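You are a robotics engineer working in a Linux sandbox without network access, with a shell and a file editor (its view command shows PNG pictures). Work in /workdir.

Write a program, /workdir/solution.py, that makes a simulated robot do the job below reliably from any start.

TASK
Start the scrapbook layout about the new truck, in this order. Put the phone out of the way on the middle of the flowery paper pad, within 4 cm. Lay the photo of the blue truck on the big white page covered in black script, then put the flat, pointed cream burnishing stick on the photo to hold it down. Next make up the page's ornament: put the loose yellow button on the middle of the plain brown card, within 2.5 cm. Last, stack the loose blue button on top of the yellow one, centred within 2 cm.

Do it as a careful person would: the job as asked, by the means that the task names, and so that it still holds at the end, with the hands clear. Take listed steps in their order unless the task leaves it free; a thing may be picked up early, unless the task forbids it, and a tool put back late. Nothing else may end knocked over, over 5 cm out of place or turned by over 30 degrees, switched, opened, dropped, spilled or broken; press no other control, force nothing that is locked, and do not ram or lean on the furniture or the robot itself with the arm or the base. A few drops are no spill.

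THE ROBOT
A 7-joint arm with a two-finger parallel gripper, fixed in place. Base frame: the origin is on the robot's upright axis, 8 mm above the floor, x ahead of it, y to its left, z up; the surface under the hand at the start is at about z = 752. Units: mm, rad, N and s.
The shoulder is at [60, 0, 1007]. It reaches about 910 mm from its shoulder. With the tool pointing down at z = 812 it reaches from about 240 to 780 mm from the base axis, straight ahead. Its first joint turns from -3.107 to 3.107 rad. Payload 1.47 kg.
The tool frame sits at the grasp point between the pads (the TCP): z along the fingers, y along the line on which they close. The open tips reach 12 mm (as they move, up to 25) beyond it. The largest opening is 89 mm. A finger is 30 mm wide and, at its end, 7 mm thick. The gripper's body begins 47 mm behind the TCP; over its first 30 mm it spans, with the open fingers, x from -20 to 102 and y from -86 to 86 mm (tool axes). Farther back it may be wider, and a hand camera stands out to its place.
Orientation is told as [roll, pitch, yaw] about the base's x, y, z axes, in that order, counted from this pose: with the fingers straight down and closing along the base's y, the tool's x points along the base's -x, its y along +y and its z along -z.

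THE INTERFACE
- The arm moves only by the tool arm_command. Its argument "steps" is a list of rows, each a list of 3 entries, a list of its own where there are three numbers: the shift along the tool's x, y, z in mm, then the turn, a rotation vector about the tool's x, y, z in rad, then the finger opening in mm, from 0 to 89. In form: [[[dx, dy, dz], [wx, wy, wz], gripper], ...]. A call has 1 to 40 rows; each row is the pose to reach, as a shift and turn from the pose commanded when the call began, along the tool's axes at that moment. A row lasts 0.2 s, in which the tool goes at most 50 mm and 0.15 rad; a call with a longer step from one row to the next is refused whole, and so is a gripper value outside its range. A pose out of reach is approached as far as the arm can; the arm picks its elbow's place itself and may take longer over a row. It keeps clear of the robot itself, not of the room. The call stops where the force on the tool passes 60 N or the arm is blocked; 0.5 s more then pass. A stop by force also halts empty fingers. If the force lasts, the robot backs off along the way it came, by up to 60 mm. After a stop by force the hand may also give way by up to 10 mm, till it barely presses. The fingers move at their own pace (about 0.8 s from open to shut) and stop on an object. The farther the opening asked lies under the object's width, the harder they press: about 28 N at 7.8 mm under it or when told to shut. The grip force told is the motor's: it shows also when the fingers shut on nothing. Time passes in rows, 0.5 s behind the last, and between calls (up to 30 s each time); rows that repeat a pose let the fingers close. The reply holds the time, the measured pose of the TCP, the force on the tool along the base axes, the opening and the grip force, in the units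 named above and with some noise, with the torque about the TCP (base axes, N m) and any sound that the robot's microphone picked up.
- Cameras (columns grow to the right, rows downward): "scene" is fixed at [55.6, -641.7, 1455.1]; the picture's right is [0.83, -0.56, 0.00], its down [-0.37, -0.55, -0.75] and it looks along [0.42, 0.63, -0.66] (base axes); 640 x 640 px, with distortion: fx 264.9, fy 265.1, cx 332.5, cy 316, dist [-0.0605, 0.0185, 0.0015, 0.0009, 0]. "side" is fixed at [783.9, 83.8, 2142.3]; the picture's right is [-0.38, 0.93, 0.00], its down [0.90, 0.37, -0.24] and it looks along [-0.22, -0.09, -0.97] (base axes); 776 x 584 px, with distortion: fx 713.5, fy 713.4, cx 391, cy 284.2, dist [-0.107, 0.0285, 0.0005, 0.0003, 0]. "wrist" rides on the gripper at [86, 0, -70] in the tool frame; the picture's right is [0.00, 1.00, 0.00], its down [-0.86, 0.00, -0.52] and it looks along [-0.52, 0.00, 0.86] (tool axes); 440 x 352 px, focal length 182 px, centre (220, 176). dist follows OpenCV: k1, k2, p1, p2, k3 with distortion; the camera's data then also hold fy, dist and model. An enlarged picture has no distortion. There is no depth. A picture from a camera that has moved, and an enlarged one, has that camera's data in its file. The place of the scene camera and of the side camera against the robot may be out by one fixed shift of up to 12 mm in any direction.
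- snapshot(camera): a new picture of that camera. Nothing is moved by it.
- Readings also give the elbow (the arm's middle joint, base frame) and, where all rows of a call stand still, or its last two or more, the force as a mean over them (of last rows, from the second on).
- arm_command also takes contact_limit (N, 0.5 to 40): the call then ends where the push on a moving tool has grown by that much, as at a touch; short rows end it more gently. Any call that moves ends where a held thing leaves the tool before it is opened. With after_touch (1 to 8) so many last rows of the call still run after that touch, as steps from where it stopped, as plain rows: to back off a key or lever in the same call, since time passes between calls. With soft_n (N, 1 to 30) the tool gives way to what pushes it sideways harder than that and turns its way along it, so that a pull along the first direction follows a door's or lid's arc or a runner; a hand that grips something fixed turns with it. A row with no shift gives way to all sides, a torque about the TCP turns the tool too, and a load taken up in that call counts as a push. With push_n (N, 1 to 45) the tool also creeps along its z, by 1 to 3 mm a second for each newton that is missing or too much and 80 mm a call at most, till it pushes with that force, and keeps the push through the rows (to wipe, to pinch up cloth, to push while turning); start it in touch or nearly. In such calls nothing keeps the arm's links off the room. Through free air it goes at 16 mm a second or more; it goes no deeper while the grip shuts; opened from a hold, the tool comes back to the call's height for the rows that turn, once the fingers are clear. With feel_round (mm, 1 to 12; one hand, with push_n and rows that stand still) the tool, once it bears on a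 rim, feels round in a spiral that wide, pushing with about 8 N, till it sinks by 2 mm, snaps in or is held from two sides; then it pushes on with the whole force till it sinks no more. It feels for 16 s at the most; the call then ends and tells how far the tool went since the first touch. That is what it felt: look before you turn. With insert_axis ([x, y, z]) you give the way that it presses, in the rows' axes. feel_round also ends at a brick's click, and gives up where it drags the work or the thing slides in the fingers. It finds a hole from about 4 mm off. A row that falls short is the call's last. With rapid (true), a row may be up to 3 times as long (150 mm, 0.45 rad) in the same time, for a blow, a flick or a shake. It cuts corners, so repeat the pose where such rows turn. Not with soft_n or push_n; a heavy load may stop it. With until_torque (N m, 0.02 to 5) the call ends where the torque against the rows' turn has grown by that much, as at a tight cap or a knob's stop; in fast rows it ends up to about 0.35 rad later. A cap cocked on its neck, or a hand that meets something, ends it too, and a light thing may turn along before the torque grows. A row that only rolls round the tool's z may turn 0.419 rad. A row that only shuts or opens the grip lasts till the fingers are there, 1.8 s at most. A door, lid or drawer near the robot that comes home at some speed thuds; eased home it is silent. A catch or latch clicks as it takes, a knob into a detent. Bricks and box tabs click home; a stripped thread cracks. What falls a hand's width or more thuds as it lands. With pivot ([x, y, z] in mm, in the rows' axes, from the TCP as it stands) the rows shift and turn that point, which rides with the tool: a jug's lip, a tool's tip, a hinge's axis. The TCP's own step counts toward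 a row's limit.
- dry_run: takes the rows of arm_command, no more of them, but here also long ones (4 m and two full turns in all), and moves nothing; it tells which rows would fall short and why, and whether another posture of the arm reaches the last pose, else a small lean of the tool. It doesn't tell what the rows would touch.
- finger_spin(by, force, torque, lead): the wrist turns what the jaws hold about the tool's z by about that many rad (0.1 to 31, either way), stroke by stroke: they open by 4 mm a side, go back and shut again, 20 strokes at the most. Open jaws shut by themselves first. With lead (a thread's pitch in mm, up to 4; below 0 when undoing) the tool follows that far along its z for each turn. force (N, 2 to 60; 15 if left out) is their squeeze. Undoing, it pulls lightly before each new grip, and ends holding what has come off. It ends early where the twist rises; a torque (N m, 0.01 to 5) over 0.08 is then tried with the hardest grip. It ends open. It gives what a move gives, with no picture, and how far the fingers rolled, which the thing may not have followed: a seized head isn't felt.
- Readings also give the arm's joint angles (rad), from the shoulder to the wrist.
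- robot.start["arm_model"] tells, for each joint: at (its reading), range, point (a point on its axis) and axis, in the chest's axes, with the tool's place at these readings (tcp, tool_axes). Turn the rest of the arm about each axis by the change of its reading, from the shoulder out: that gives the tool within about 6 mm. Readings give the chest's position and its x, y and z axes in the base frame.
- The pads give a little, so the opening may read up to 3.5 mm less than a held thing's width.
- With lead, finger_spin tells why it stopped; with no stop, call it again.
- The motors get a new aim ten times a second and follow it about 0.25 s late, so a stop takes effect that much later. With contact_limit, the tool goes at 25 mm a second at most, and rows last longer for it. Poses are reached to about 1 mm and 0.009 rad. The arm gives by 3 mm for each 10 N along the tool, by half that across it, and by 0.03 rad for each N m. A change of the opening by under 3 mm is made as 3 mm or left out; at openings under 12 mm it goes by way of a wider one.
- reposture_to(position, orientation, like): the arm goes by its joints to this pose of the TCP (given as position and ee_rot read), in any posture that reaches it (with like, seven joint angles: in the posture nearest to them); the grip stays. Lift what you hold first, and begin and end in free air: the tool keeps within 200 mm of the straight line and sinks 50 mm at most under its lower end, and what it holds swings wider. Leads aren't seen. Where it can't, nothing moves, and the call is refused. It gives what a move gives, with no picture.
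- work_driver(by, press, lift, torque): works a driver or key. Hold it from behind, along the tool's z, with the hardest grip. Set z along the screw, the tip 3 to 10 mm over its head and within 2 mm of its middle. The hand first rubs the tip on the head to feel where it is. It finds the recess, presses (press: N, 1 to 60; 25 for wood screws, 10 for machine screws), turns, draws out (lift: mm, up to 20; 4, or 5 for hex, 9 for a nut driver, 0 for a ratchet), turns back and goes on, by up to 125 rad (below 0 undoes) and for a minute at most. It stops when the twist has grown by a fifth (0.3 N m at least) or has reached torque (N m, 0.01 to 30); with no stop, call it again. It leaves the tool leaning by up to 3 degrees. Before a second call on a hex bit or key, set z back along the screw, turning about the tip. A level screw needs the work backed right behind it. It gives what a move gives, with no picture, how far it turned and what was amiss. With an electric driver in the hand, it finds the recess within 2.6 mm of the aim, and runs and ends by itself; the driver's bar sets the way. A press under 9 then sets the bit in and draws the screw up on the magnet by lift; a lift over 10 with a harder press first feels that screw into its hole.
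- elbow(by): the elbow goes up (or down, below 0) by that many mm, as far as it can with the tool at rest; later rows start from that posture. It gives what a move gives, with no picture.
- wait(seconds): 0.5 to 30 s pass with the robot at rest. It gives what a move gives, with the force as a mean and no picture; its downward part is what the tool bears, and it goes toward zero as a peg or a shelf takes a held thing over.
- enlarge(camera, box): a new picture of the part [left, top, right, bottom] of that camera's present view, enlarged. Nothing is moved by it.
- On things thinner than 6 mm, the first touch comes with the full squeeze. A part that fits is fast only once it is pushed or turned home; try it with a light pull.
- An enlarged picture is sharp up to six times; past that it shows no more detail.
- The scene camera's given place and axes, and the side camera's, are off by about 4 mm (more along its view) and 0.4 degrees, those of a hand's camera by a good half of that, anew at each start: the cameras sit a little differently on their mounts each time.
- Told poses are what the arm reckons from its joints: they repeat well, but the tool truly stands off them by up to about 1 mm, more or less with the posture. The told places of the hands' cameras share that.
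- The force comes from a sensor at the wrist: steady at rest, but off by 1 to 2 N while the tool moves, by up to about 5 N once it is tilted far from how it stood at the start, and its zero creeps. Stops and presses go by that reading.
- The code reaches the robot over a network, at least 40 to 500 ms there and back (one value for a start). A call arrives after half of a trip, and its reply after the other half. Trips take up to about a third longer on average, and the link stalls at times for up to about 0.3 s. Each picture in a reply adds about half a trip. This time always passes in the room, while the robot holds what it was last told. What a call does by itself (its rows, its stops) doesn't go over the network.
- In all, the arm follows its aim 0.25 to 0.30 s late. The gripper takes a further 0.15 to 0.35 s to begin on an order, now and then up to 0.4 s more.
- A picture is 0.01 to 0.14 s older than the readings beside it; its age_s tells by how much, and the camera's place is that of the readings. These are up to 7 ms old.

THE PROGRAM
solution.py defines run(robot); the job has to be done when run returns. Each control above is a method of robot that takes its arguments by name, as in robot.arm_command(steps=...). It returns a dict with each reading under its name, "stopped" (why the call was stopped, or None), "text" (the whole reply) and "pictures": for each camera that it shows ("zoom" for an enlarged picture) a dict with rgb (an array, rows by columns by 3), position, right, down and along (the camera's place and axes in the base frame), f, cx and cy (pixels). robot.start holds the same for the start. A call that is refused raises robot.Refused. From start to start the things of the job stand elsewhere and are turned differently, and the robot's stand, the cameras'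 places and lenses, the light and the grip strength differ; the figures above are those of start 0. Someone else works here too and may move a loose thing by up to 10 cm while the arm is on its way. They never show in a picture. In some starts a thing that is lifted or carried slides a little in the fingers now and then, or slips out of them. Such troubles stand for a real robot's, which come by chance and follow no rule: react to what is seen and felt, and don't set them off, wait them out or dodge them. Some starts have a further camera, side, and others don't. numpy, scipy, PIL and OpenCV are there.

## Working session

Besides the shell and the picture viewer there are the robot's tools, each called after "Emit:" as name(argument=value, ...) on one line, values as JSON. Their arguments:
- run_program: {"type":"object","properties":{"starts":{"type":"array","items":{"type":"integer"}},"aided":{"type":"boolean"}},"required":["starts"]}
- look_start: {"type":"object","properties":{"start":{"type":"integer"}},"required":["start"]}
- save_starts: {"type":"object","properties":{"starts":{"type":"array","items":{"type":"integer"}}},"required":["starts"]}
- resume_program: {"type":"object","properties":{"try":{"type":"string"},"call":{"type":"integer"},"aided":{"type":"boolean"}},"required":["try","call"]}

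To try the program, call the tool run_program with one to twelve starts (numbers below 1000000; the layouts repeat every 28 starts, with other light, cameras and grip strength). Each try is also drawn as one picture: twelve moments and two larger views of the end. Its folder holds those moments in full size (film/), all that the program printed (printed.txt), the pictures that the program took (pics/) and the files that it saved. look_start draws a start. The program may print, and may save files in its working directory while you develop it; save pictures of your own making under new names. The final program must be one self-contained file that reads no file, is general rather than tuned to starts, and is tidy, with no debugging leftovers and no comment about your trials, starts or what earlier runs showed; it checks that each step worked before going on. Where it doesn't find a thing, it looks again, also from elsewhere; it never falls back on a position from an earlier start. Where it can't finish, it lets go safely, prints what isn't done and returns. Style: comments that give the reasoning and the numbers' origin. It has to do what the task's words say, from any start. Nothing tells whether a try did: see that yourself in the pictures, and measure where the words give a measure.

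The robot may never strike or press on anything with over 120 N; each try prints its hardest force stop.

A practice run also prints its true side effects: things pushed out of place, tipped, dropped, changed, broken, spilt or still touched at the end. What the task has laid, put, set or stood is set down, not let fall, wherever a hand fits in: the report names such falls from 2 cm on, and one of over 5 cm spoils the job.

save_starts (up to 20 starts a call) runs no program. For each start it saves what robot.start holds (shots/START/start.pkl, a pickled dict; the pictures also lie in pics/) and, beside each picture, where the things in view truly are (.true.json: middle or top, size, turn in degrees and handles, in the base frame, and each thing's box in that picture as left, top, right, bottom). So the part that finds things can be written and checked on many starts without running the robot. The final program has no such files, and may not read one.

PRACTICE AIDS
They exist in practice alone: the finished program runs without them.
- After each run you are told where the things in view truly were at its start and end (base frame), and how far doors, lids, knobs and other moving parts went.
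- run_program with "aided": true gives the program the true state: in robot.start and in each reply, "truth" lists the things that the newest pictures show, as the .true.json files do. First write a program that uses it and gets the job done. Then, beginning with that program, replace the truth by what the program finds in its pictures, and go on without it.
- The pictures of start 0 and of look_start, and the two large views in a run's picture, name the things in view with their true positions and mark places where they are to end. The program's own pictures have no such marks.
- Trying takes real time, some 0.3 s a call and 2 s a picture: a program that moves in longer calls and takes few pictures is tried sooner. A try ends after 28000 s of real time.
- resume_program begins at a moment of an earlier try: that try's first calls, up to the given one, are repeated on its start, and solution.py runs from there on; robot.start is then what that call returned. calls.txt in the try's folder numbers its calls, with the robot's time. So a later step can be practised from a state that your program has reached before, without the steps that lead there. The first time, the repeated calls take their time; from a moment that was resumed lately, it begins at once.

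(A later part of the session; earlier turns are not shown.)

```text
truly, at the end (base frame, mm): phone middle [492.0, 178.0, 760.0], turned 4.0 degrees; paper pad middle [435.0, 717.0, 757.0], turned -143.0 degrees; truck photo middle [371.0, 365.0, 765.0], its own corners [[283.0, 339.0, 764.0], [360.0, 274.0, 764.0], [459.0, 390.0, 764.0], [381.0, 456.0, 764.0]], 100% lying open; script scrapbook page middle [577.0, 236.0, 754.0], its own corners [[363.0, 212.0, 754.0], [602.0, 22.0, 754.0], [791.0, 260.0, 754.0], [553.0, 450.0, 754.0]], 100% lying open; paper burnisher middle [223.0, 324.0, 757.0], turned 35.0 degrees; button middle [584.0, 501.0, 755.0], turned 70.0 degrees; kraft card middle [144.0, 418.0, 754.0], its own corners [[84.0, 400.0, 754.0], [146.0, 355.0, 754.0], [205.0, 437.0, 754.0], [143.0, 482.0, 754.0]], 100% lying open; button middle [463.0, 547.0, 755.0], turned 41.0 degrees; paper pad's cover middle [434.0, 719.0, 760.0], turned to -0.0 degrees (shut 0.0, open 180.0); teal dotted pad sheet middle [434.0, 718.0, 758.0], its own corners [[449.0, 824.0, 757.0], [328.0, 732.0, 757.0], [419.0, 612.0, 758.0], [541.0, 704.0, 758.0]], 100% lying open; punch lever middle [305.0, 793.0, 791.0], turned to -0.0 degrees (shut 0.0, open 12.0); black ink pad lid middle [562.0, 602.0, 765.0], turned -39.0 degrees; black ink pad middle [562.0, 602.0, 760.0], turned -39.0 degrees; tag punch middle [300.0, 787.0, 769.0], turned -39.0 degrees; yellow check paper middle [266.0, 545.0, 754.0], its own corners [[158.0, 541.0, 754.0], [270.0, 438.0, 754.0], [374.0, 549.0, 754.0], [262.0, 653.0, 754.0]], 100% lying open; green sprig paper middle [268.0, 536.0, 754.0], its own corners [[161.0, 522.0, 754.0], [282.0, 429.0, 754.0], [375.0, 549.0, 754.0], [255.0, 643.0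, 754.0]], 100% lying open
truly, parts that move: embossing crank turns from 0 (shut) to 1440 (open) degrees: 0 at the start, 0 to 0 on the way, 0 at the end; phone side key slides from 0 (shut) to 1 (open) mm: -0 at the start, -0 to -0 on the way, -0 at the end; embossing folder's lid turns from 0 (shut) to 110 (open) degrees: -0 at the start, -0 to -0 on the way, -0 at the end; embossing folder slides from 0 (shut) to 200 (open) mm: 0 at the start, 0 to 0 on the way, 0 at the end; paper pad's cover turns from 0 (shut) to 180 (open) degrees: -0 at the start, -0 to -0 on the way, -0 at the end; punch lever turns from 0 (shut) to 12 (open) degrees: -0 at the start, -0 to -0 on the way, -0 at the end
[0.611, 0.86, 0.778, 1.22, -0.728, 0.904, 0.349]

start 19: the program ran to its end; ended at 73 s after 47 calls; force stops 0; side effects: none; picture: runs/010_start19/film.png
truly, at the start (base frame, mm): phone middle [341.0, -73.0, 772.0], turned 8.0 degrees; paper pad middle [707.0, 369.0, 769.0], turned -149.0 degrees; truck photo middle [425.0, 166.0, 777.0], its own corners [[345.0, 210.0, 777.0], [354.0, 109.0, 777.0], [506.0, 122.0, 777.0], [497.0, 224.0, 777.0]], 100% lying open; script scrapbook page middle [481.0, -71.0, 766.0], its own corners [[312.0, 63.0, 766.0], [347.0, -240.0, 766.0], [650.0, -204.0, 766.0], [615.0, 98.0, 766.0]], 100% lying open; paper burnisher middle [414.0, 99.0, 769.0], turned 12.0 degrees; button middle [551.0, 123.0, 768.0], turned -97.0 degrees; kraft card middle [303.0, 364.0, 766.0], its own corners [[246.0, 393.0, 766.0], [259.0, 318.0, 766.0], [359.0, 335.0, 766.0], [347.0, 410.0, 766.0]], 100% lying open; button middle [361.0, 279.0, 768.0], turned 171.0 degrees; pink dotted paper middle [468.0, 351.0, 767.0],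 its own corners [[377.0, 409.0, 767.0], [410.0, 260.0, 767.0], [559.0, 293.0, 767.0], [526.0, 442.0, 767.0]], 100% lying open; green sprig paper middle [473.0, 360.0, 767.0], its own corners [[388.0, 426.0, 767.0], [407.0, 274.0, 767.0], [558.0, 294.0, 767.0], [539.0, 445.0, 767.0]], 100% lying open; yellow check paper middle [478.0, 368.0, 766.0], its own corners [[399.0, 441.0, 766.0], [405.0, 289.0, 766.0], [557.0, 295.0, 766.0], [551.0, 448.0, 766.0]], 100% lying open; embossing crank middle [474.0, 543.0, 889.0], turned to 0.0 degrees (shut 0.0, open 1440.0); blank gift tag middle [563.0, 509.0, 766.0], its own corners [[589.0, 534.0, 766.0], [521.0, 526.0, 766.0], [526.0, 482.0, 766.0], [594.0, 489.0, 766.0]], 100% lying open; paper pad's cover middle [706.0, 370.0, 772.0], turned to -0.0 degrees (shut 0.0, open 180.0); teal dotted pad sheet middle [706.0, 370.0, 770.0], its own corners [[734.0, 474.0, 770.0], [602.0, 396.0, 770.0], [679.0, 266.0, 770.0], [810.0, 343.0, 771.0]], 100% lying open; black ink pad lid middle [728.0, 200.0, 777.0], turned -84.0 degrees
truly, at the end (base frame, mm): phone middle [341.0, -73.0, 772.0], turned 8.0 degrees; paper pad middle [707.0, 369.0, 769.0], turned -149.0 degrees; truck photo middle [425.0, 166.0, 777.0], its own corners [[345.0, 210.0, 777.0], [354.0, 109.0, 777.0], [506.0, 122.0, 777.0], [497.0, 224.0, 777.0]], 100% lying open; script scrapbook page middle [481.0, -71.0, 766.0], its own corners [[312.0, 63.0, 766.0], [347.0, -240.0, 766.0], [650.0, -204.0, 766.0], [615.0, 98.0, 766.0]], 100% lying open; paper burnisher middle [414.0, 99.0, 769.0], turned 12.0 degrees; button middle [551.0, 123.0, 768.0], turned -97.0 degrees; kraft card middle [303.0, 364.0, 766.0], its own corners [[246.0, 393.0, 766.0], [259.0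, 318.0, 766.0], [359.0, 335.0, 766.0], [347.0, 410.0, 766.0]], 100% lying open; button middle [361.0, 279.0, 768.0], turned 171.0 degrees; paper pad's cover middle [706.0, 370.0, 772.0], turned to -0.0 degrees (shut 0.0, open 180.0); punch lever middle [681.0, 516.0, 803.0], turned to -0.0 degrees (shut 0.0, open 12.0); black ink pad lid middle [728.0, 200.0, 777.0], turned -84.0 degrees; tag punch middle [673.0, 516.0, 781.0], turned -84.0 degrees; black ink pad middle [728.0, 200.0, 772.0], turned -84.0 degrees; blank gift tag middle [563.0, 509.0, 766.0], its own corners [[589.0, 534.0, 766.0], [521.0, 526.0, 766.0], [526.0, 482.0, 766.0], [594.0, 489.0, 766.0]], 100% lying open; yellow check paper middle [478.0, 368.0, 766.0], its own corners [[399.0, 441.0, 766.0], [405.0, 289.0, 766.0], [557.0, 295.0, 766.0], [551.0, 448.0, 766.0]], 100% lying open; green sprig paper middle [473.0, 360.0, 767.0], its own corners [[388.0, 426.0, 767.0], [407.0, 274.0, 767.0], [558.0, 294.0, 767.0], [539.0, 445.0, 767.0]], 100% lying open
truly, parts that move: embossing crank turns from 0 (shut) to 1440 (open) degrees: 0 at the start, 0 to 0 on the way, 0 at the end; paper pad's cover turns from 0 (shut) to 180 (open) degrees: -0 at the start, -0 to -0 on the way, -0 at the end; embossing folder's lid turns from 0 (shut) to 110 (open) degrees: -0 at the start, -0 to -0 on the way, -0 at the end; embossing folder slides from 0 (shut) to 200 (open) mm: 0 at the start, 0 to 0 on the way, 0 at the end; phone side key slides from 0 (shut) to 1 (open) mm: -0 at the start, -0 to -0 on the way, -0 at the end; punch lever turns from 0 (shut) to 12 (open) degrees: -0 at the start, -0 to -0 on the way, -0 at the end
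[0.194, 0.822, 0.599, 1.04, -0.468, 1.201, 0.197]

start 21: the program ran to its end; ended at 66 s after 47 calls; force stops 0; side effects: none; picture: runs/010_start21/film.png
truly, at the start (base frame, mm): phone middle [479.0, -369.0, 770.0], turned 56.0 degrees; paper pad middle [789.0, 92.0, 767.0], turned -1.0 degrees; truck photo middle [434.0, -5.0, 775.0], its own corners [[365.0, 55.0, 775.0], [351.0, -45.0, 775.0], [502.0, -66.0, 775.0], [516.0, 35.0, 775.0]], 100% lying open; script scrapbook page middle [436.0, -249.0, 764.0], its own corners [[301.0, -81.0, 764.0], [268.0, -384.0, 764.0], [572.0, -416.0, 764.0], [604.0, -113.0, 764.0]], 100% lying open; paper burnisher middle [318.0, 156.0, 767.0], turned -179.0 degrees; button middle [654.0, -184.0, 766.0], turned 150.0 degrees; kraft card middle [358.0, 215.0, 764.0], its own corners [[309.0, 256.0, 764.0], [305.0, 179.0, 764.0], [406.0, 173.0, 764.0], [411.0, 250.0, 764.0]], 100% lying open; button middle [665.0, -10.0, 766.0], turned 58.0 degrees; journaling pen middle [671.0, -384.0, 768.0], turned -93.0 degrees; coffee mug middle [488.0, -558.0, 810.0], turned -100.0 degrees; stamp cleaning pad lid middle [716.0, -228.0, 775.0], turned -96.0 degrees; stamp cleaning pad middle [716.0, -228.0, 770.0], turned -96.0 degrees; pencil middle [699.0, -397.0, 767.0], turned -97.0 degrees; stylus middle [729.0, -391.0, 768.0], turned -95.0 degrees; teal ink pad lid middle [726.0, -134.0, 775.0], turned -96.0 degrees; teal ink pad middle [726.0, -134.0, 770.0], turned -96.0 degrees
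truly, at the end (base frame, mm): phone middle [479.0, -369.0, 770.0], turned 56.0 degrees; paper pad middle [789.0, 92.0, 767.0], turned -1.0 degrees; truck photo middle [434.0, -5.0, 775.0], its own corners [[365.0, 55.0, 775.0], [351.0, -45.0, 775.0], [502.0, -66.0, 775.0], [516.0, 35.0, 775.0]], 100% lying open; script scrapbook page middle [436.0, -249.0, 764.0], its own corners [[301.0, -81.0, 764.0], [268.0, -384.0, 764.0], [572.0, -416.0, 764.0], [604.0, -113.0, 764.0]], 100% lying open; paper burnisher middle [318.0, 156.0, 767.0], turned -179.0 degrees; button middle [654.0, -184.0, 766.0], turned 150.0 degrees; kraft card middle [358.0, 215.0, 764.0], its own corners [[309.0, 256.0, 764.0], [305.0, 179.0, 764.0], [406.0, 173.0, 764.0], [411.0, 250.0, 764.0]], 100% lying open; button middle [665.0, -10.0, 766.0], turned 58.0 degrees; paper pad's cover middle [789.0, 90.0, 770.0], turned to -0.0 degrees (shut 0.0, open 180.0); black ink pad lid middle [737.0, -39.0, 775.0], turned -96.0 degrees; black ink pad middle [737.0, -39.0, 770.0], turned -96.0 degrees; punch lever middle [760.0, 280.0, 801.0], turned to -0.0 degrees (shut 0.0, open 12.0); tag punch middle [753.0, 281.0, 779.0], turned -96.0 degrees; mint card middle [954.0, 148.0, 764.0], its own corners [[906.0, 189.0, 764.0], [901.0, 113.0, 764.0], [1002.0, 107.0, 764.0], [1007.0, 183.0, 764.0]], 100% lying open; teal ink pad lid middle [726.0, -134.0, 775.0], turned -96.0 degrees; teal ink pad middle [726.0, -134.0, 770.0], turned -96.0 degrees
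truly, parts that move: embossing crank turns from 0 (shut) to 1440 (open) degrees: 0 at the start, 0 to 0 on the way, 0 at the end; punch lever turns from 0 (shut) to 12 (open) degrees: -0 at the start, -0 to -0 on the way, -0 at the end; paper pad's cover turns from 0 (shut) to 180 (open) degrees: -0 at the start, -0 to -0 on the way, -0 at the end; embossing folder's lid turns from 0 (shut) to 110 (open) degrees: -0 at the start, -0 to -0 on the way, -0 at the end; embossing folder slides from 0 (shut) to 200 (open) mm: 0 at the start, 0 to 0 on the way, 0 at the end; phone side key slides from 0 (shut) to 1 (open) mm: -0 at the start, -0 to -0 on the way, -0 at the end
[0.112, 0.691, 0.021, 1.15, -0.01, 1.1, 0.007]

start 25: the program ran to its end; ended at 64 s after 47 calls; force stops 0; side effects: none; picture: runs/010_start25/film.png
truly, at the start (base frame, mm): phone middle [652.0, -365.0, 769.0], turned 3.0 degrees; paper pad middle [844.0, 114.0, 766.0], turned 174.0 degrees; truck photo middle [517.0, -5.0, 775.0], its own corners [[447.0, 54.0, 774.0], [436.0, -47.0, 774.0], [587.0, -64.0, 774.0], [598.0, 37.0, 774.0]], 100% lying open; script scrapbook page middle [526.0, -248.0, 763.0], its own corners [[386.0, -84.0, 763.0], [362.0, -388.0, 763.0], [666.0, -412.0, 763.0], [690.0, -108.0, 763.0]], 100% lying open; paper burnisher middle [374.0, 8.0, 766.0], turned -180.0 degrees; button middle [761.0, -123.0, 765.0], turned 68.0 degrees; kraft card middle [435.0, 213.0, 763.0], its own corners [[386.0, 253.0, 763.0], [383.0, 176.0, 763.0], [485.0, 173.0, 763.0], [487.0, 249.0, 763.0]], 100% lying open; button middle [708.0, 23.0, 765.0], turned -120.0 degrees; pink dotted paper middle [595.0, 168.0, 764.0], its own corners [[517.0, 243.0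, 764.0], [520.0, 90.0, 764.0], [673.0, 93.0, 764.0], [670.0, 246.0, 764.0]], 100% lying open; green sprig paper middle [602.0, 176.0, 764.0], its own corners [[531.0, 257.0, 764.0], [520.0, 105.0, 764.0], [672.0, 94.0, 764.0], [683.0, 246.0, 764.0]], 100% lying open; yellow check paper middle [608.0, 183.0, 763.0], its own corners [[545.0, 270.0, 763.0], [521.0, 119.0, 763.0], [672.0, 96.0, 763.0], [695.0, 247.0, 763.0]], 100% lying open; embossing crank middle [638.0, 355.0, 886.0], turned to 0.0 degrees (shut 0.0, open 1440.0); road trip stamp middle [400.0, 392.0, 776.0], turned -88.0 degrees
truly, at the end (base frame, mm): phone middle [652.0, -365.0, 769.0], turned 3.0 degrees; paper pad middle [844.0, 114.0, 766.0], turned 174.0 degrees; truck photo middle [517.0, -5.0, 775.0], its own corners [[447.0, 54.0, 774.0], [436.0, -47.0, 774.0], [587.0, -64.0, 774.0], [598.0, 37.0, 774.0]], 100% lying open; script scrapbook page middle [526.0, -248.0, 763.0], its own corners [[386.0, -84.0, 763.0], [362.0, -388.0, 763.0], [666.0, -412.0, 763.0], [690.0, -108.0, 763.0]], 100% lying open; paper burnisher middle [374.0, 8.0, 766.0], turned -180.0 degrees; button middle [761.0, -123.0, 765.0], turned 68.0 degrees; kraft card middle [435.0, 213.0, 763.0], its own corners [[386.0, 253.0, 763.0], [383.0, 176.0, 763.0], [485.0, 173.0, 763.0], [487.0, 249.0, 763.0]], 100% lying open; button middle [708.0, 23.0, 765.0], turned -120.0 degrees; paper pad's cover middle [844.0, 116.0, 769.0], turned to -0.0 degrees (shut 0.0, open 180.0); teal dotted pad sheet middle [844.0, 115.0, 767.0], its own corners [[928.0, 182.0, 767.0], [776.0, 198.0, 767.0], [761.0, 48.0, 768.0], [912.0, 32.0, 768.0]], 100% lying open; black ink pad lid middle [821.0, -31.0, 775.0], turned -95.0 degrees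; black ink pad middle [821.0, -31.0, 769.0], turned -95.0 degrees; punch lever middle [836.0, 289.0, 800.0], turned to -0.0 degrees (shut 0.0, open 12.0); tag punch middle [828.0, 290.0, 778.0], turned -95.0 degrees; yellow check paper middle [608.0, 183.0, 763.0], its own corners [[545.0, 270.0, 763.0], [521.0, 119.0, 763.0], [672.0, 96.0, 763.0], [695.0, 247.0, 763.0]], 100% lying open; green sprig paper middle [602.0, 176.0, 764.0], its own corners [[531.0, 257.0, 764.0], [520.0, 105.0, 764.0], [672.0, 94.0, 764.0], [683.0, 246.0, 764.0]], 100% lying open
truly, parts that move: embossing crank turns from 0 (shut) to 1440 (open) degrees: 0 at the start, 0 to 0 on the way, 0 at the end; paper pad's cover turns from 0 (shut) to 180 (open) degrees: -0 at the start, -0 to -0 on the way, -0 at the end; embossing folder's lid turns from 0 (shut) to 110 (open) degrees: -0 at the start, -0 to -0 on the way, -0 at the end; embossing folder slides from 0 (shut) to 200 (open) mm: 0 at the start, 0 to 0 on the way, 0 at the end; volume up key slides from 0 (shut) to 1 (open) mm: -0 at the start, -0 to -0 on the way, -0 at the end; volume down key slides from 0 (shut) to 1 (open) mm: -0 at the start, -0 to -0 on the way, -0 at the end; phone side key slides from 0 (shut) to 1 (open) mm: -0 at the start, -0 to -0 on the way, -0 at the end; punch lever turns from 0 (shut) to 12 (open) degrees: -0 at the start, -0 to -0 on the way, -0 at the end
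[0.103, 0.791, 0.077, 1.038, -0.075, 1.011, 0.042]

start 26: the program ran to its end; ended at 74 s after 47 calls; force stops 0; side effects: none; picture: runs/010_start26/film.png
truly, at the start (base frame, mm): phone middle [653.0, -440.0, 769.0], turned 74.0 degrees; paper pad middle [831.0, 116.0, 766.0], turned 46.0 degrees; truck photo middle [540.0, -34.0, 774.0], its own corners [[468.0, 23.0, 774.0], [460.0, -79.0, 774.0], [612.0, -90.0, 774.0], [620.0, 11.0, 774.0]], 100% lying open; script scrapbook page middle [556.0, -277.0, 763.0], its own corners [[411.0, -117.0, 763.0], [397.0, -422.0, 763.0], [701.0, -436.0, 763.0], [716.0, -132.0, 763.0]], 100% lying open; paper burnisher middle [429.0, 40.0, 766.0], turned 156.0 degrees; button middle [627.0, -98.0, 765.0], turned -71.0 degrees; kraft card middle [451.0, 181.0, 763.0], its own corners [[401.0, 219.0, 763.0], [400.0, 143.0, 763.0], [502.0, 143.0, 763.0], [502.0, 219.0, 763.0]], 100% lying open; button middle [758.0, -34.0, 765.0], turned 69.0 degrees; long white offcut middle [291.0, -577.0, 761.0], its own corners [[286.0, -498.0, 761.0], [287.0, -656.0, 761.0], [296.0, -656.0, 761.0], [295.0, -498.0, 761.0]], 100% lying open; narrow paper strip middle [413.0, -643.0, 775.0], its own corners [[365.0, -627.0, 774.0], [363.0, -636.0, 774.0], [461.0, -658.0, 776.0], [463.0, -650.0, 776.0]], 100% lying open; yellow honeycomb tag middle [451.0, -639.0, 776.0], its own corners [[449.0, -622.0, 776.0], [440.0, -655.0, 777.0], [457.0, -657.0, 777.0], [458.0, -623.0, 776.0]], 100% lying open; floral die cut middle [423.0, -646.0, 777.0], its own corners [[418.0, -624.0, 777.0], [410.0, -665.0, 776.0], [429.0, -669.0, 777.0], [437.0, -627.0, 777.0]], 100% lying open; sage flowered scrap middle [376.0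, -653.0, 774.0], its own corners [[361.0, -635.0, 773.0], [357.0, -667.0, 773.0], [392.0, -671.0, 775.0], [396.0, -640.0, 775.0]], 100% lying open; cream paper strip middle [506.0, -638.0, 775.0], its own corners [[431.0, -622.0, 775.0], [430.0, -639.0, 775.0], [581.0, -653.0, 775.0], [583.0, -637.0, 775.0]], 100% lying open; orange paper strip middle [445.0, -666.0, 777.0], its own corners [[399.0, -655.0, 778.0], [397.0, -666.0, 777.0], [492.0, -678.0, 777.0], [493.0, -667.0, 777.0]], 100% lying open; short white offcut middle [220.0, -558.0, 699.0], its own corners [[245.0, -520.0, 699.0], [191.0, -592.0, 699.0], [195.0, -595.0, 699.0], [250.0, -524.0, 699.0]], 100% lying open
truly, at the end (base frame, mm): phone middle [653.0, -440.0, 769.0], turned 74.0 degrees; paper pad middle [831.0, 116.0, 766.0], turned 46.0 degrees; truck photo middle [540.0, -34.0, 774.0], its own corners [[468.0, 23.0, 774.0], [460.0, -79.0, 774.0], [612.0, -90.0, 774.0], [620.0, 11.0, 774.0]], 100% lying open; script scrapbook page middle [556.0, -277.0, 763.0], its own corners [[411.0, -117.0, 763.0], [397.0, -422.0, 763.0], [701.0, -436.0, 763.0], [716.0, -132.0, 763.0]], 100% lying open; paper burnisher middle [429.0, 40.0, 766.0], turned 156.0 degrees; button middle [627.0, -98.0, 765.0], turned -71.0 degrees; kraft card middle [451.0, 181.0, 763.0], its own corners [[401.0, 219.0, 763.0], [400.0, 143.0, 763.0], [502.0, 143.0, 763.0], [502.0, 219.0, 763.0]], 100% lying open; button middle [758.0, -34.0, 765.0], turned 69.0 degrees; paper pad's cover middle [832.0, 115.0, 769.0], turned to -0.0 degrees (shut 0.0, open 180.0); punch lever middle [849.0, 270.0, 800.0], turned to -0.0 degrees (shut 0.0, open 12.0); black ink pad lid middle [844.0, -50.0, 774.0], turned -93.0 degrees;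 yellow check paper middle [625.0, 157.0, 763.0], its own corners [[559.0, 242.0, 763.0], [540.0, 91.0, 763.0], [691.0, 72.0, 763.0], [710.0, 223.0, 763.0]], 100% lying open; black ink pad middle [844.0, -50.0, 769.0], turned -93.0 degrees; green sprig paper middle [619.0, 149.0, 763.0], its own corners [[545.0, 228.0, 763.0], [540.0, 76.0, 763.0], [692.0, 70.0, 763.0], [698.0, 222.0, 763.0]], 100% lying open; tag punch middle [842.0, 270.0, 778.0], turned -93.0 degrees; pink dotted paper middle [612.0, 141.0, 764.0], its own corners [[532.0, 214.0, 764.0], [540.0, 62.0, 764.0], [692.0, 69.0, 764.0], [685.0, 221.0, 764.0]], 100% lying open
truly, parts that move: embossing crank turns from 0 (shut) to 1440 (open) degrees: 0 at the start, 0 to 0 on the way, 0 at the end; embossing folder's lid turns from 0 (shut) to 110 (open) degrees: -0 at the start, -0 to -0 on the way, -0 at the end; paper pad's cover turns from 0 (shut) to 180 (open) degrees: -0 at the start, -0 to -0 on the way, -0 at the end; embossing folder slides from 0 (shut) to 200 (open) mm: 0 at the start, 0 to 0 on the way, 0 at the end; phone side key slides from 0 (shut) to 1 (open) mm: -0 at the start, -0 to -0 on the way, -0 at the end; punch lever turns from 0 (shut) to 12 (open) degrees: -0 at the start, -0 to -0 on the way, -0 at the end
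short None 3.104006475682509 Pose(point=array([ 350.84154473,  406.80175239, 1070.        ]), heading=0.95, lean=array([0.31410887, 0.43924437, 0.        ])) [0.379, -0.368, 0.518, 2.269, 0.323, 0.667, -0.234]
[0.059, 0.731, 0.148, 1.147, -0.126, 0.972, 0.059]

start 4: the program ran to its end; ended at 68 s after 47 calls; force stops 0; side effects: none; picture: runs/010_start4/film.png
truly, at the start (base frame, mm): phone middle [519.0, -215.0, 769.0], turned -95.0 degrees; paper pad middle [665.0, 138.0, 767.0], turned 98.0 degrees; truck photo middle [400.0, -5.0, 775.0], its own corners [[327.0, 50.0, 774.0], [321.0, -51.0, 774.0], [474.0, -60.0, 774.0], [479.0, 42.0, 774.0]], 100% lying open; script scrapbook page middle [421.0, -247.0, 764.0], its own corners [[274.0, -90.0, 764.0], [265.0, -395.0, 764.0], [569.0, -404.0, 764.0], [578.0, -99.0, 764.0]], 100% lying open; paper burnisher middle [278.0, -14.0, 766.0], turned -18.0 degrees; button middle [792.0, -117.0, 765.0], turned -91.0 degrees; kraft card middle [308.0, 209.0, 764.0], its own corners [[256.0, 246.0, 764.0], [258.0, 170.0, 764.0], [359.0, 171.0, 764.0], [358.0, 248.0, 764.0]], 100% lying open; button middle [775.0, 7.0, 765.0], turned 102.0 degrees; pink dotted paper middle [470.0, 172.0, 764.0], its own corners [[388.0, 243.0, 764.0], [399.0, 91.0, 764.0], [551.0, 101.0, 764.0], [540.0, 253.0, 764.0]], 100% lying open; teal ink pad lid middle [702.0, -110.0, 775.0], turned -92.0 degrees; black ink pad lid middle [705.0, -15.0, 775.0], turned -92.0 degrees; green sprig paper middle [476.0, 180.0, 764.0], its own corners [[401.0, 257.0, 764.0], [398.0, 105.0, 764.0], [551.0, 102.0, 764.0], [554.0, 255.0, 764.0]], 100% lying open; teal ink pad middle [702.0, -110.0, 769.0], turned -92.0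 degrees; yellow check paper middle [482.0, 188.0, 764.0], its own corners [[414.0, 271.0, 764.0], [399.0, 120.0, 764.0], [550.0, 104.0, 764.0], [566.0, 255.0, 764.0]], 100% lying open; stamp cleaning pad lid middle [699.0, -205.0, 775.0], turned -92.0 degrees; stamp cleaning pad middle [699.0, -205.0, 769.0], turned -92.0 degrees
truly, at the end (base frame, mm): phone middle [519.0, -215.0, 769.0], turned -95.0 degrees; paper pad middle [665.0, 138.0, 767.0], turned 98.0 degrees; truck photo middle [400.0, -5.0, 775.0], its own corners [[327.0, 50.0, 774.0], [321.0, -51.0, 774.0], [474.0, -60.0, 774.0], [479.0, 42.0, 774.0]], 100% lying open; script scrapbook page middle [421.0, -247.0, 764.0], its own corners [[274.0, -90.0, 764.0], [265.0, -395.0, 764.0], [569.0, -404.0, 764.0], [578.0, -99.0, 764.0]], 100% lying open; paper burnisher middle [278.0, -14.0, 766.0], turned -18.0 degrees; button middle [792.0, -117.0, 765.0], turned -91.0 degrees; kraft card middle [308.0, 209.0, 764.0], its own corners [[256.0, 246.0, 764.0], [258.0, 170.0, 764.0], [359.0, 171.0, 764.0], [358.0, 248.0, 764.0]], 100% lying open; button middle [775.0, 7.0, 765.0], turned 102.0 degrees; paper pad's cover middle [667.0, 138.0, 769.0], turned to -0.0 degrees (shut 0.0, open 180.0); punch lever middle [704.0, 305.0, 800.0], turned to -0.0 degrees (shut 0.0, open 12.0); black ink pad lid middle [705.0, -15.0, 775.0], turned -92.0 degrees; black ink pad middle [705.0, -15.0, 769.0], turned -92.0 degrees; tag punch middle [697.0, 305.0, 778.0], turned -92.0 degrees; yellow check paper middle [482.0, 188.0, 764.0], its own corners [[414.0, 271.0, 764.0], [399.0, 120.0, 764.0], [550.0, 104.0, 764.0], [566.0, 255.0, 764.0]], 100% lying open; green sprig paper middle [476.0, 180.0, 764.0], its own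 corners [[401.0, 257.0, 764.0], [398.0, 105.0, 764.0], [551.0, 102.0, 764.0], [554.0, 255.0, 764.0]], 100% lying open; blank gift tag middle [587.0, 314.0, 764.0], its own corners [[616.0, 335.0, 764.0], [548.0, 338.0, 764.0], [546.0, 293.0, 764.0], [615.0, 290.0, 764.0]], 100% lying open
truly, parts that move: embossing crank turns from 0 (shut) to 1440 (open) degrees: 0 at the start, 0 to 0 on the way, 0 at the end; paper pad's cover turns from 0 (shut) to 180 (open) degrees: -0 at the start, -0 to -0 on the way, -0 at the end; punch lever turns from 0 (shut) to 12 (open) degrees: -0 at the start, -0 to -0 on the way, -0 at the end; embossing folder's lid turns from 0 (shut) to 110 (open) degrees: -0 at the start, -0 to -0 on the way, -0 at the end; embossing folder slides from 0 (shut) to 200 (open) mm: 0 at the start, 0 to 0 on the way, 0 at the end; phone side key slides from 0 (shut) to 1 (open) mm: -0 at the start, -0 to -0 on the way, -0 at the end
[0.166, 0.531, 0.082, 1.344, -0.047, 1.267, 0.031]

start 23: the program ran to its end; ended at 68 s after 47 calls; force stops 0; side effects: none; picture: runs/010_start23/film.png
truly, at the start (base frame, mm): phone middle [477.0, -271.0, 760.0], turned -51.0 degrees; paper pad middle [722.0, 262.0, 758.0], turned 176.0 degrees; truck photo middle [402.0, 77.0, 766.0], its own corners [[326.0, 127.0, 765.0], [326.0, 26.0, 765.0], [479.0, 26.0, 765.0], [478.0, 128.0, 765.0]], 100% lying open; script scrapbook page middle [438.0, -164.0, 755.0], its own corners [[281.0, -16.0, 755.0], [290.0, -321.0, 755.0], [595.0, -311.0, 755.0], [585.0, -7.0, 755.0]], 100% lying open; paper burnisher middle [209.0, 276.0, 757.0], turned 90.0 degrees; button middle [793.0, 63.0, 756.0], turned 42.0 degrees; kraft card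 middle [297.0, 284.0, 755.0], its own corners [[244.0, 318.0, 755.0], [249.0, 242.0, 755.0], [351.0, 250.0, 755.0], [345.0, 326.0, 755.0]], 100% lying open; button middle [533.0, 125.0, 756.0], turned -39.0 degrees; pink dotted paper middle [461.0, 257.0, 755.0], its own corners [[375.0, 323.0, 755.0], [395.0, 172.0, 755.0], [546.0, 192.0, 755.0], [527.0, 343.0, 755.0]], 100% lying open; green sprig paper middle [467.0, 266.0, 755.0], its own corners [[387.0, 338.0, 755.0], [394.0, 186.0, 755.0], [546.0, 193.0, 755.0], [540.0, 345.0, 755.0]], 100% lying open; yellow check paper middle [472.0, 274.0, 755.0], its own corners [[400.0, 353.0, 755.0], [393.0, 201.0, 755.0], [545.0, 194.0, 755.0], [552.0, 346.0, 755.0]], 100% lying open; road trip stamp middle [243.0, 459.0, 767.0], turned -82.0 degrees; embossing crank middle [483.0, 448.0, 878.0], turned to 0.0 degrees (shut 0.0, open 1440.0); love it stamp middle [241.0, 521.0, 767.0], turned -88.0 degrees; embossing folder's lid middle [374.0, 551.0, 792.0], turned to -0.0 degrees (shut 0.0, open 110.0); embossing folder middle [378.0, 551.0, 787.0], slid to 0.0 (shut 0.0, open 200.0)
truly, at the end (base frame, mm): phone middle [477.0, -271.0, 760.0], turned -51.0 degrees; paper pad middle [722.0, 262.0, 758.0], turned 176.0 degrees; truck photo middle [402.0, 77.0, 766.0], its own corners [[326.0, 127.0, 765.0], [326.0, 26.0, 765.0], [479.0, 26.0, 765.0], [478.0, 128.0, 765.0]], 100% lying open; script scrapbook page middle [438.0, -164.0, 755.0], its own corners [[281.0, -16.0, 755.0], [290.0, -321.0, 755.0], [595.0, -311.0, 755.0], [585.0, -7.0, 755.0]], 100% lying open; paper burnisher middle [209.0, 276.0, 757.0], turned 90.0 degrees; button middle [793.0, 63.0, 756.0], turned 42.0 degrees; kraft card middle [297.0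, 284.0, 755.0], its own corners [[244.0, 318.0, 755.0], [249.0, 242.0, 755.0], [351.0, 250.0, 755.0], [345.0, 326.0, 755.0]], 100% lying open; button middle [533.0, 125.0, 756.0], turned -39.0 degrees; paper pad's cover middle [722.0, 264.0, 761.0], turned to -0.0 degrees (shut 0.0, open 180.0); punch lever middle [687.0, 404.0, 791.0], turned to -0.0 degrees (shut 0.0, open 12.0); tag punch middle [679.0, 404.0, 769.0], turned -89.0 degrees; black ink pad lid middle [707.0, 84.0, 766.0], turned -89.0 degrees; black ink pad middle [707.0, 84.0, 760.0], turned -89.0 degrees; mint card middle [897.0, 299.0, 755.0], its own corners [[843.0, 333.0, 755.0], [849.0, 257.0, 755.0], [951.0, 265.0, 755.0], [945.0, 341.0, 755.0]], 100% lying open; blank gift tag middle [569.0, 406.0, 755.0], its own corners [[597.0, 429.0, 755.0], [529.0, 428.0, 755.0], [530.0, 383.0, 755.0], [598.0, 384.0, 755.0]], 100% lying open; embossing crank middle [483.0, 448.0, 878.0], turned to 0.0 degrees (shut 0.0, open 1440.0)
truly, parts that move: embossing crank turns from 0 (shut) to 1440 (open) degrees: 0 at the start, 0 to 0 on the way, 0 at the end; embossing folder's lid turns from 0 (shut) to 110 (open) degrees: -0 at the start, -0 to -0 on the way, -0 at the end; embossing folder slides from 0 (shut) to 200 (open) mm: 0 at the start, 0 to 0 on the way, 0 at the end; volume up key slides from 0 (shut) to 1 (open) mm: -0 at the start, -0 to -0 on the way, -0 at the end; volume down key slides from 0 (shut) to 1 (open) mm: -0 at the start, -0 to -0 on the way, -0 at the end; phone side key slides from 0 (shut) to 1 (open) mm: -0 at the start, -0 to -0 on the way, -0 at the end; paper pad's cover turns from 0 (shut) to 180 (open) degrees: -0 at the start, -0 to -0 on the way, -0 at the end; punch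 lever turns from 0 (shut) to 12 (open) degrees: -0 at the start, -0 to -0 on the way, -0 at the end
[0.305, 0.789, 0.127, 0.974, -0.093, 1.285, 0.044]
```

```bash
cd /workdir && ls && cat src/a_arm.py && cat lib0.py zs.py && sed -n '/^def run/,$p' collect.py
```

```text
base.py
collect.py
data
lib0.py
pics
runs
shots
solution.py
src
start0
tab.py
v
zs.py
from collections import namedtuple

import cv2
import numpy as np
from scipy.optimize import least_squares
from scipy.spatial.transform import Rotation

UP = np.array([0.0, 0.0, 1.0])
OPEN = 89.0


def wrap(angle):
    return (angle + np.pi) % (2 * np.pi) - np.pi


def unit(angle):
    return np.array([np.cos(angle), np.sin(angle), 0.0])


def at(point, z):
    return np.array([point[0], point[1], z], float)


def turn(vector):
    return cv2.Rodrigues(np.asarray(vector, float))[0]


def tip_length(opening):
    """How far the fingertips stand beyond the TCP. They swing on 54.6 mm links and are longest, 25.2 mm,
    at an opening of 18 mm (fitted to touches on a table at seven openings)."""
    return 25.2 - 54.6 + np.sqrt(54.6 ** 2 - (opening / 2 - 9) ** 2)


class Pose(namedtuple("Pose", "point heading lean")):
    """A TCP pose. heading: the bearing of the camera's side of the upright hand. lean: a level vector, the way
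    that the fingers point off the vertical, its length being the angle."""

    @property
    def axes(self):
        return turn(np.cross(self.lean, UP)) @ turn(self.heading * UP) @ np.diag([1.0, -1.0, -1.0])

    @staticmethod
    def from_axes(point, axes):
        sideways = at(axes[:, 2], 0)
        size = np.linalg.norm(sideways)
        lean = sideways * np.arctan2(size, -axes[2, 2]) / max(size, 1e-9)
        upright = turn(np.cross(UP, lean)) @ axes
        return Pose(np.array(point, float), np.arctan2(upright[1, 0], upright[0, 0]), lean)

    def shifted(self, by):
        return self._replace(point=self.point + by)

    def backed(self, by):
        return self.shifted(-by * self.axes[:, 2])


class Arm:
    TOLD_ZERO = np.diag([-1.0, 1.0, -1.0])  # the tool's axes at roll = pitch = yaw = 0

    def __init__(self, robot):
        self.robot, self.reply, self.opening = robot, robot.start, OPEN
        model = robot.start["arm_model"]
        chest, origin = np.array(robot.start["chest axes"]).T, np.array(robot.start["chest position"])
        self.zero, self.limits = np.array(model["at"]), np.array(model["range"])
        self.joint_points = np.array(model["point"]) @ chest.T + origin
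        self.joint_axes = np.array(model["axis"]) @ chest.T
        self.tool = chest @ model["tcp"] + origin, chest @ np.array(model["tool_axes"]).T
        self.shoulder = at(self.joint_points[0], 0)

    @property
    def pose(self):
        axes = Rotation.from_euler("xyz", self.reply["ee_rot"]).as_matrix() @ self.TOLD_ZERO
        return Pose.from_axes(self.reply["position"], axes)

    @property
    def width(self):
        return self.reply["gripper_width"]

    def polar(self, point):
        """Distance and bearing from the first joint's axis."""
        x, y = np.asarray(point[:2]) - self.shoulder[:2]
        return np.hypot(x, y), np.arctan2(y, x)

    def forward(self, joints):
        rotation, shift, points, axes = np.eye(3), np.zeros(3), [], []
        for point, axis, angle in zip(self.joint_points, self.joint_axes, joints - self.zero):
            points.append(rotation @ point + shift)
            axes.append(rotation @ axis)
            step = turn(axis * angle)
            shift = shift + rotation @ (point - step @ point)
            rotation = rotation @ step
        return rotation @ self.tool[0] + shift, rotation @ self.tool[1], np.array(points), np.array(axes)

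    def posture(self, pose):
        """Joint angles for the pose with the elbow straight up (third joint at 0), or None if there are none."""
        bearing = self.polar(pose.point)[1]
        joints = np.array([bearing, 0.4, 0, 2.0, 0, 0.9, wrap(bearing - pose.heading)])
        free, goal = [0, 1, 3, 4, 5, 6], pose.axes
        for _ in range(40):
            point, axes, points, hinges = self.forward(joints)
            error = np.r_[(pose.point - point) / 300, cv2.Rodrigues(goal @ axes.T)[0].ravel()]
            if np.linalg.norm(error) < 1e-3:
                return joints
            jacobian = np.vstack([np.cross(hinges, point - points).T / 300, hinges.T])[:, free]
            step = jacobian.T @ np.linalg.solve(jacobian @ jacobian.T + 5e-4 * np.eye(6), error)
            joints[free] += step * min(1, 0.4 / np.abs(step).max())
        return None

    def reaches(self, pose):
        """True where the pose leaves some room to each joint's stop, to the stretched elbow (0.4 rad) and to the
        straight wrist (0 rad), near which small moves need large turns."""
        joints = self.posture(pose)
        if joints is None or joints[3] < 0.65 or joints[5] < 0.2 or abs(joints[6]) > 2.8:
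            return False
        return bool(np.all((joints > self.limits[:, 0] + 0.02) & (joints < self.limits[:, 1] - 0.02)))

    def unwind(self, pose):
        """Goes by the joints to the elbow-up posture. Only for poses high over the desk."""
        angles = Rotation.from_matrix(pose.axes @ self.TOLD_ZERO).as_euler("xyz")
        self.reply = self.robot.reposture_to(position=pose.point.tolist(), orientation=angles.tolist(),
                                             like=self.posture(pose).tolist())

    def path(self, goal, stride):
        """Poses up to the goal, eased at both ends. The way curves round the shoulder, and the heading is counted
        from the outward bearing, so that the last joint never has to cross its stop, which faces the base."""
        def chart(pose):
            radius, bearing = self.polar(pose.point)
            return np.r_[radius, bearing, pose.point[2], wrap(pose.heading - bearing), turn(-bearing * UP) @ pose.lean]

        first, last = chart(self.pose), chart(goal)
        change = last - first
        length = np.linalg.norm(change[:3] * [1, max(first[0], last[0]), 1])
        angle = abs(change[1] + change[3]) + np.linalg.norm(change[4:]) + abs(change[1]) * 0.5
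        count = int(np.ceil(1.3 * max(length / stride, angle / 0.14, 0.1)))
        share = np.arange(1, count + 1) / count
        share -= 0.3 * np.sin(2 * np.pi * share) / (2 * np.pi)
        return [Pose(at(self.shoulder + c[0] * unit(c[1]), c[2]), c[1] + c[3], turn(c[1] * UP) @ c[4:])
                for c in first + share[:, None] * change]

    def move(self, goal, opening=None, stride=45.0, **options):
        """Moves to the goal by at most stride mm a row. Returns why the move stopped early, or None."""
        if opening is not None:
            self.opening = float(opening)
        poses = self.path(goal, stride)
        for first in range(0, len(poses), 40):
            here = self.pose
            back = here.axes.T
            rows = [[(back @ (pose.point - here.point)).tolist(),
                     Rotation.from_matrix(back @ pose.axes).as_rotvec().tolist(), self.opening]
                    for pose in poses[first:first + 40]]
            self.reply = self.robot.arm_command(steps=rows, **options)
            if self.reply["stopped"]:
                return self.reply["stopped"]
        return None

    def jaws(self, opening):
        self.opening = float(opening)
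        self.reply = self.robot.arm_command(steps=[[[0, 0, 0], [0, 0, 0], self.opening]] * 3)
        return self.width
import json,pickle,glob,os,cv2,numpy as np
def load(s): return pickle.load(open(f'shots/{s}/start.pkl','rb'))
def truth(s):
    T={}
    for f in glob.glob(f'shots/{s}/pics/*.true.json'):
        for t in json.load(open(f))['things']:
            T[(t['name'],tuple(t['centre']))]=t
    return list(T.values())
def proj(p,P):
    d=np.asarray(P,float)-p['position']
    z=d@p['along']; x=d@p['right']/z; y=d@p['down']/z
    if 'dist' in p:
        k1,k2,p1,p2,k3=p['dist']; r=x*x+y*y; g=1+k1*r+k2*r*r+k3*r**3
        x,y=x*g+2*p1*x*y+p2*(r+2*x*x),y*g+p1*(r+2*y*y)+2*p2*x*y
    return np.stack([p['f']*x+p['cx'],p.get('fy',p['f'])*y+p['cy']],-1)
def ortho(p,z,x0,x1,y0,y1,res):
    xs=np.arange(x0,x1,res);ys=np.arange(y0,y1,res)
    X,Y=np.meshgrid(xs,ys,indexing='ij')
    uv=proj(p,np.stack([X,Y,np.full_like(X,z)],-1,dtype=float)).astype(np.float32)
    return cv2.remap(p['rgb'],uv[...,0],uv[...,1],cv2.INTER_CUBIC)
def save(n,im): cv2.imwrite(n,im[...,::-1])
def grid(ims,n):
    ims=list(ims)
    while len(ims)%n: ims.append(ims[0]*0)
    return np.vstack([np.hstack(ims[i:i+n]) for i in range(0,len(ims),n)])
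from lib0 import *
import sys
r=sorted(glob.glob('runs/*'))[-1] if len(sys.argv)<2 or sys.argv[1]=='-' else glob.glob('runs/'+sys.argv[1]+'*')[0]
pat=sys.argv[2] if len(sys.argv)>2 else 'zoom'
n=int(sys.argv[3]) if len(sys.argv)>3 else 3
w=int(sys.argv[4]) if len(sys.argv)>4 else 550
f=sorted(glob.glob(r+f'/pics/*{pat}*.png'))
if len(sys.argv)>5: f=f[slice(*[int(x) if x else None for x in sys.argv[5].split(':')])]
ims=[]
for x in f:
    im=cv2.resize(cv2.imread(x),(w,int(w*.8)),interpolation=cv2.INTER_AREA)[...,::-1].copy()
    cv2.putText(im,os.path.basename(x)[:3],(3,15),0,.5,(255,255,0),1);ims.append(im)
save('v/a.png',grid(ims,n));print(r,len(f))
def run(robot):
    a=Arm(robot); D=[]; T={}
    def keep(tag,o,cam):
        p=dict(o['pictures'][cam]); p['rgb']=cv2.imencode('.png',p['rgb'])[1]
        D.append(dict(tag=tag,pic=p,truth=o['truth'],pos=a.reply['position'],rot=a.reply['ee_rot'],g=a.width))
        for t in o['truth']: T[(t['name'],tuple(t['centre']))]=t
    def snap(tag): keep(tag,robot.snapshot(camera='wrist'),'wrist')
    def zoom(tag,box): keep(tag,robot.enlarge(camera='wrist',box=box),'zoom')
    def go(p):
        s=a.move(p); e=np.linalg.norm(a.pose.point-p.point)
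        if s or e>3: print('short',s,e,p,a.reply['joint angles'])
    for t in robot.start['truth']: T[(t['name'],tuple(t['centre']))]=t
    a.move(a.pose._replace(point=at(a.pose.point,1080)))
    views=[(b,500,1070,.54) for b in (-.45,.25,.95)]+[(b,380,1090,0) for b in (.95,.25,-.45)]
    for i,(b,r,z,l) in enumerate(views):
        p=Pose(at(a.shoulder+r*unit(b),z),b,l*unit(b))
        if i==0: a.unwind(p)
        else: go(p)
        snap('survey')
    L=list(T.values())
    get=lambda n:[t for t in L if t['name']==n]
    pg=np.array(get('script scrapbook page')[0]['centre']); b=a.polar(pg)[1]; zt=pg[2]
    for h,l in ((-1.57,0),(0,0),(1.57,0),(1.57,.5)):
        go(Pose(pg+160*UP,b+h,l*unit(b+h)).shifted(-l*160*unit(b+h))); zoom('calib',[110,40,330,216])
    for n in ('phone','truck photo','paper burnisher','kraft card','button','paper pad'):
        for t in get(n):
            c=np.array(t['centre']); b=a.polar(c)[1]
            for l in (0,.1,.2,.3,.4,.5,.6,-.1,-.2,-.3):
                p=Pose(at(c,zt+25),b,l*unit(b))
                if a.reaches(p.backed(170)) and a.reaches(p.backed(30)): break
            go(p.backed(170)); zoom('close '+n,[88,0,352,211])
            if n in('phone','paper burnisher','button'):
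                go(p.backed(40)); snap('hover '+n); go(p.backed(170))
    print(a.reply['joint angles'])
    pickle.dump(dict(D=D,T=L),open('data.pkl','wb'))
```

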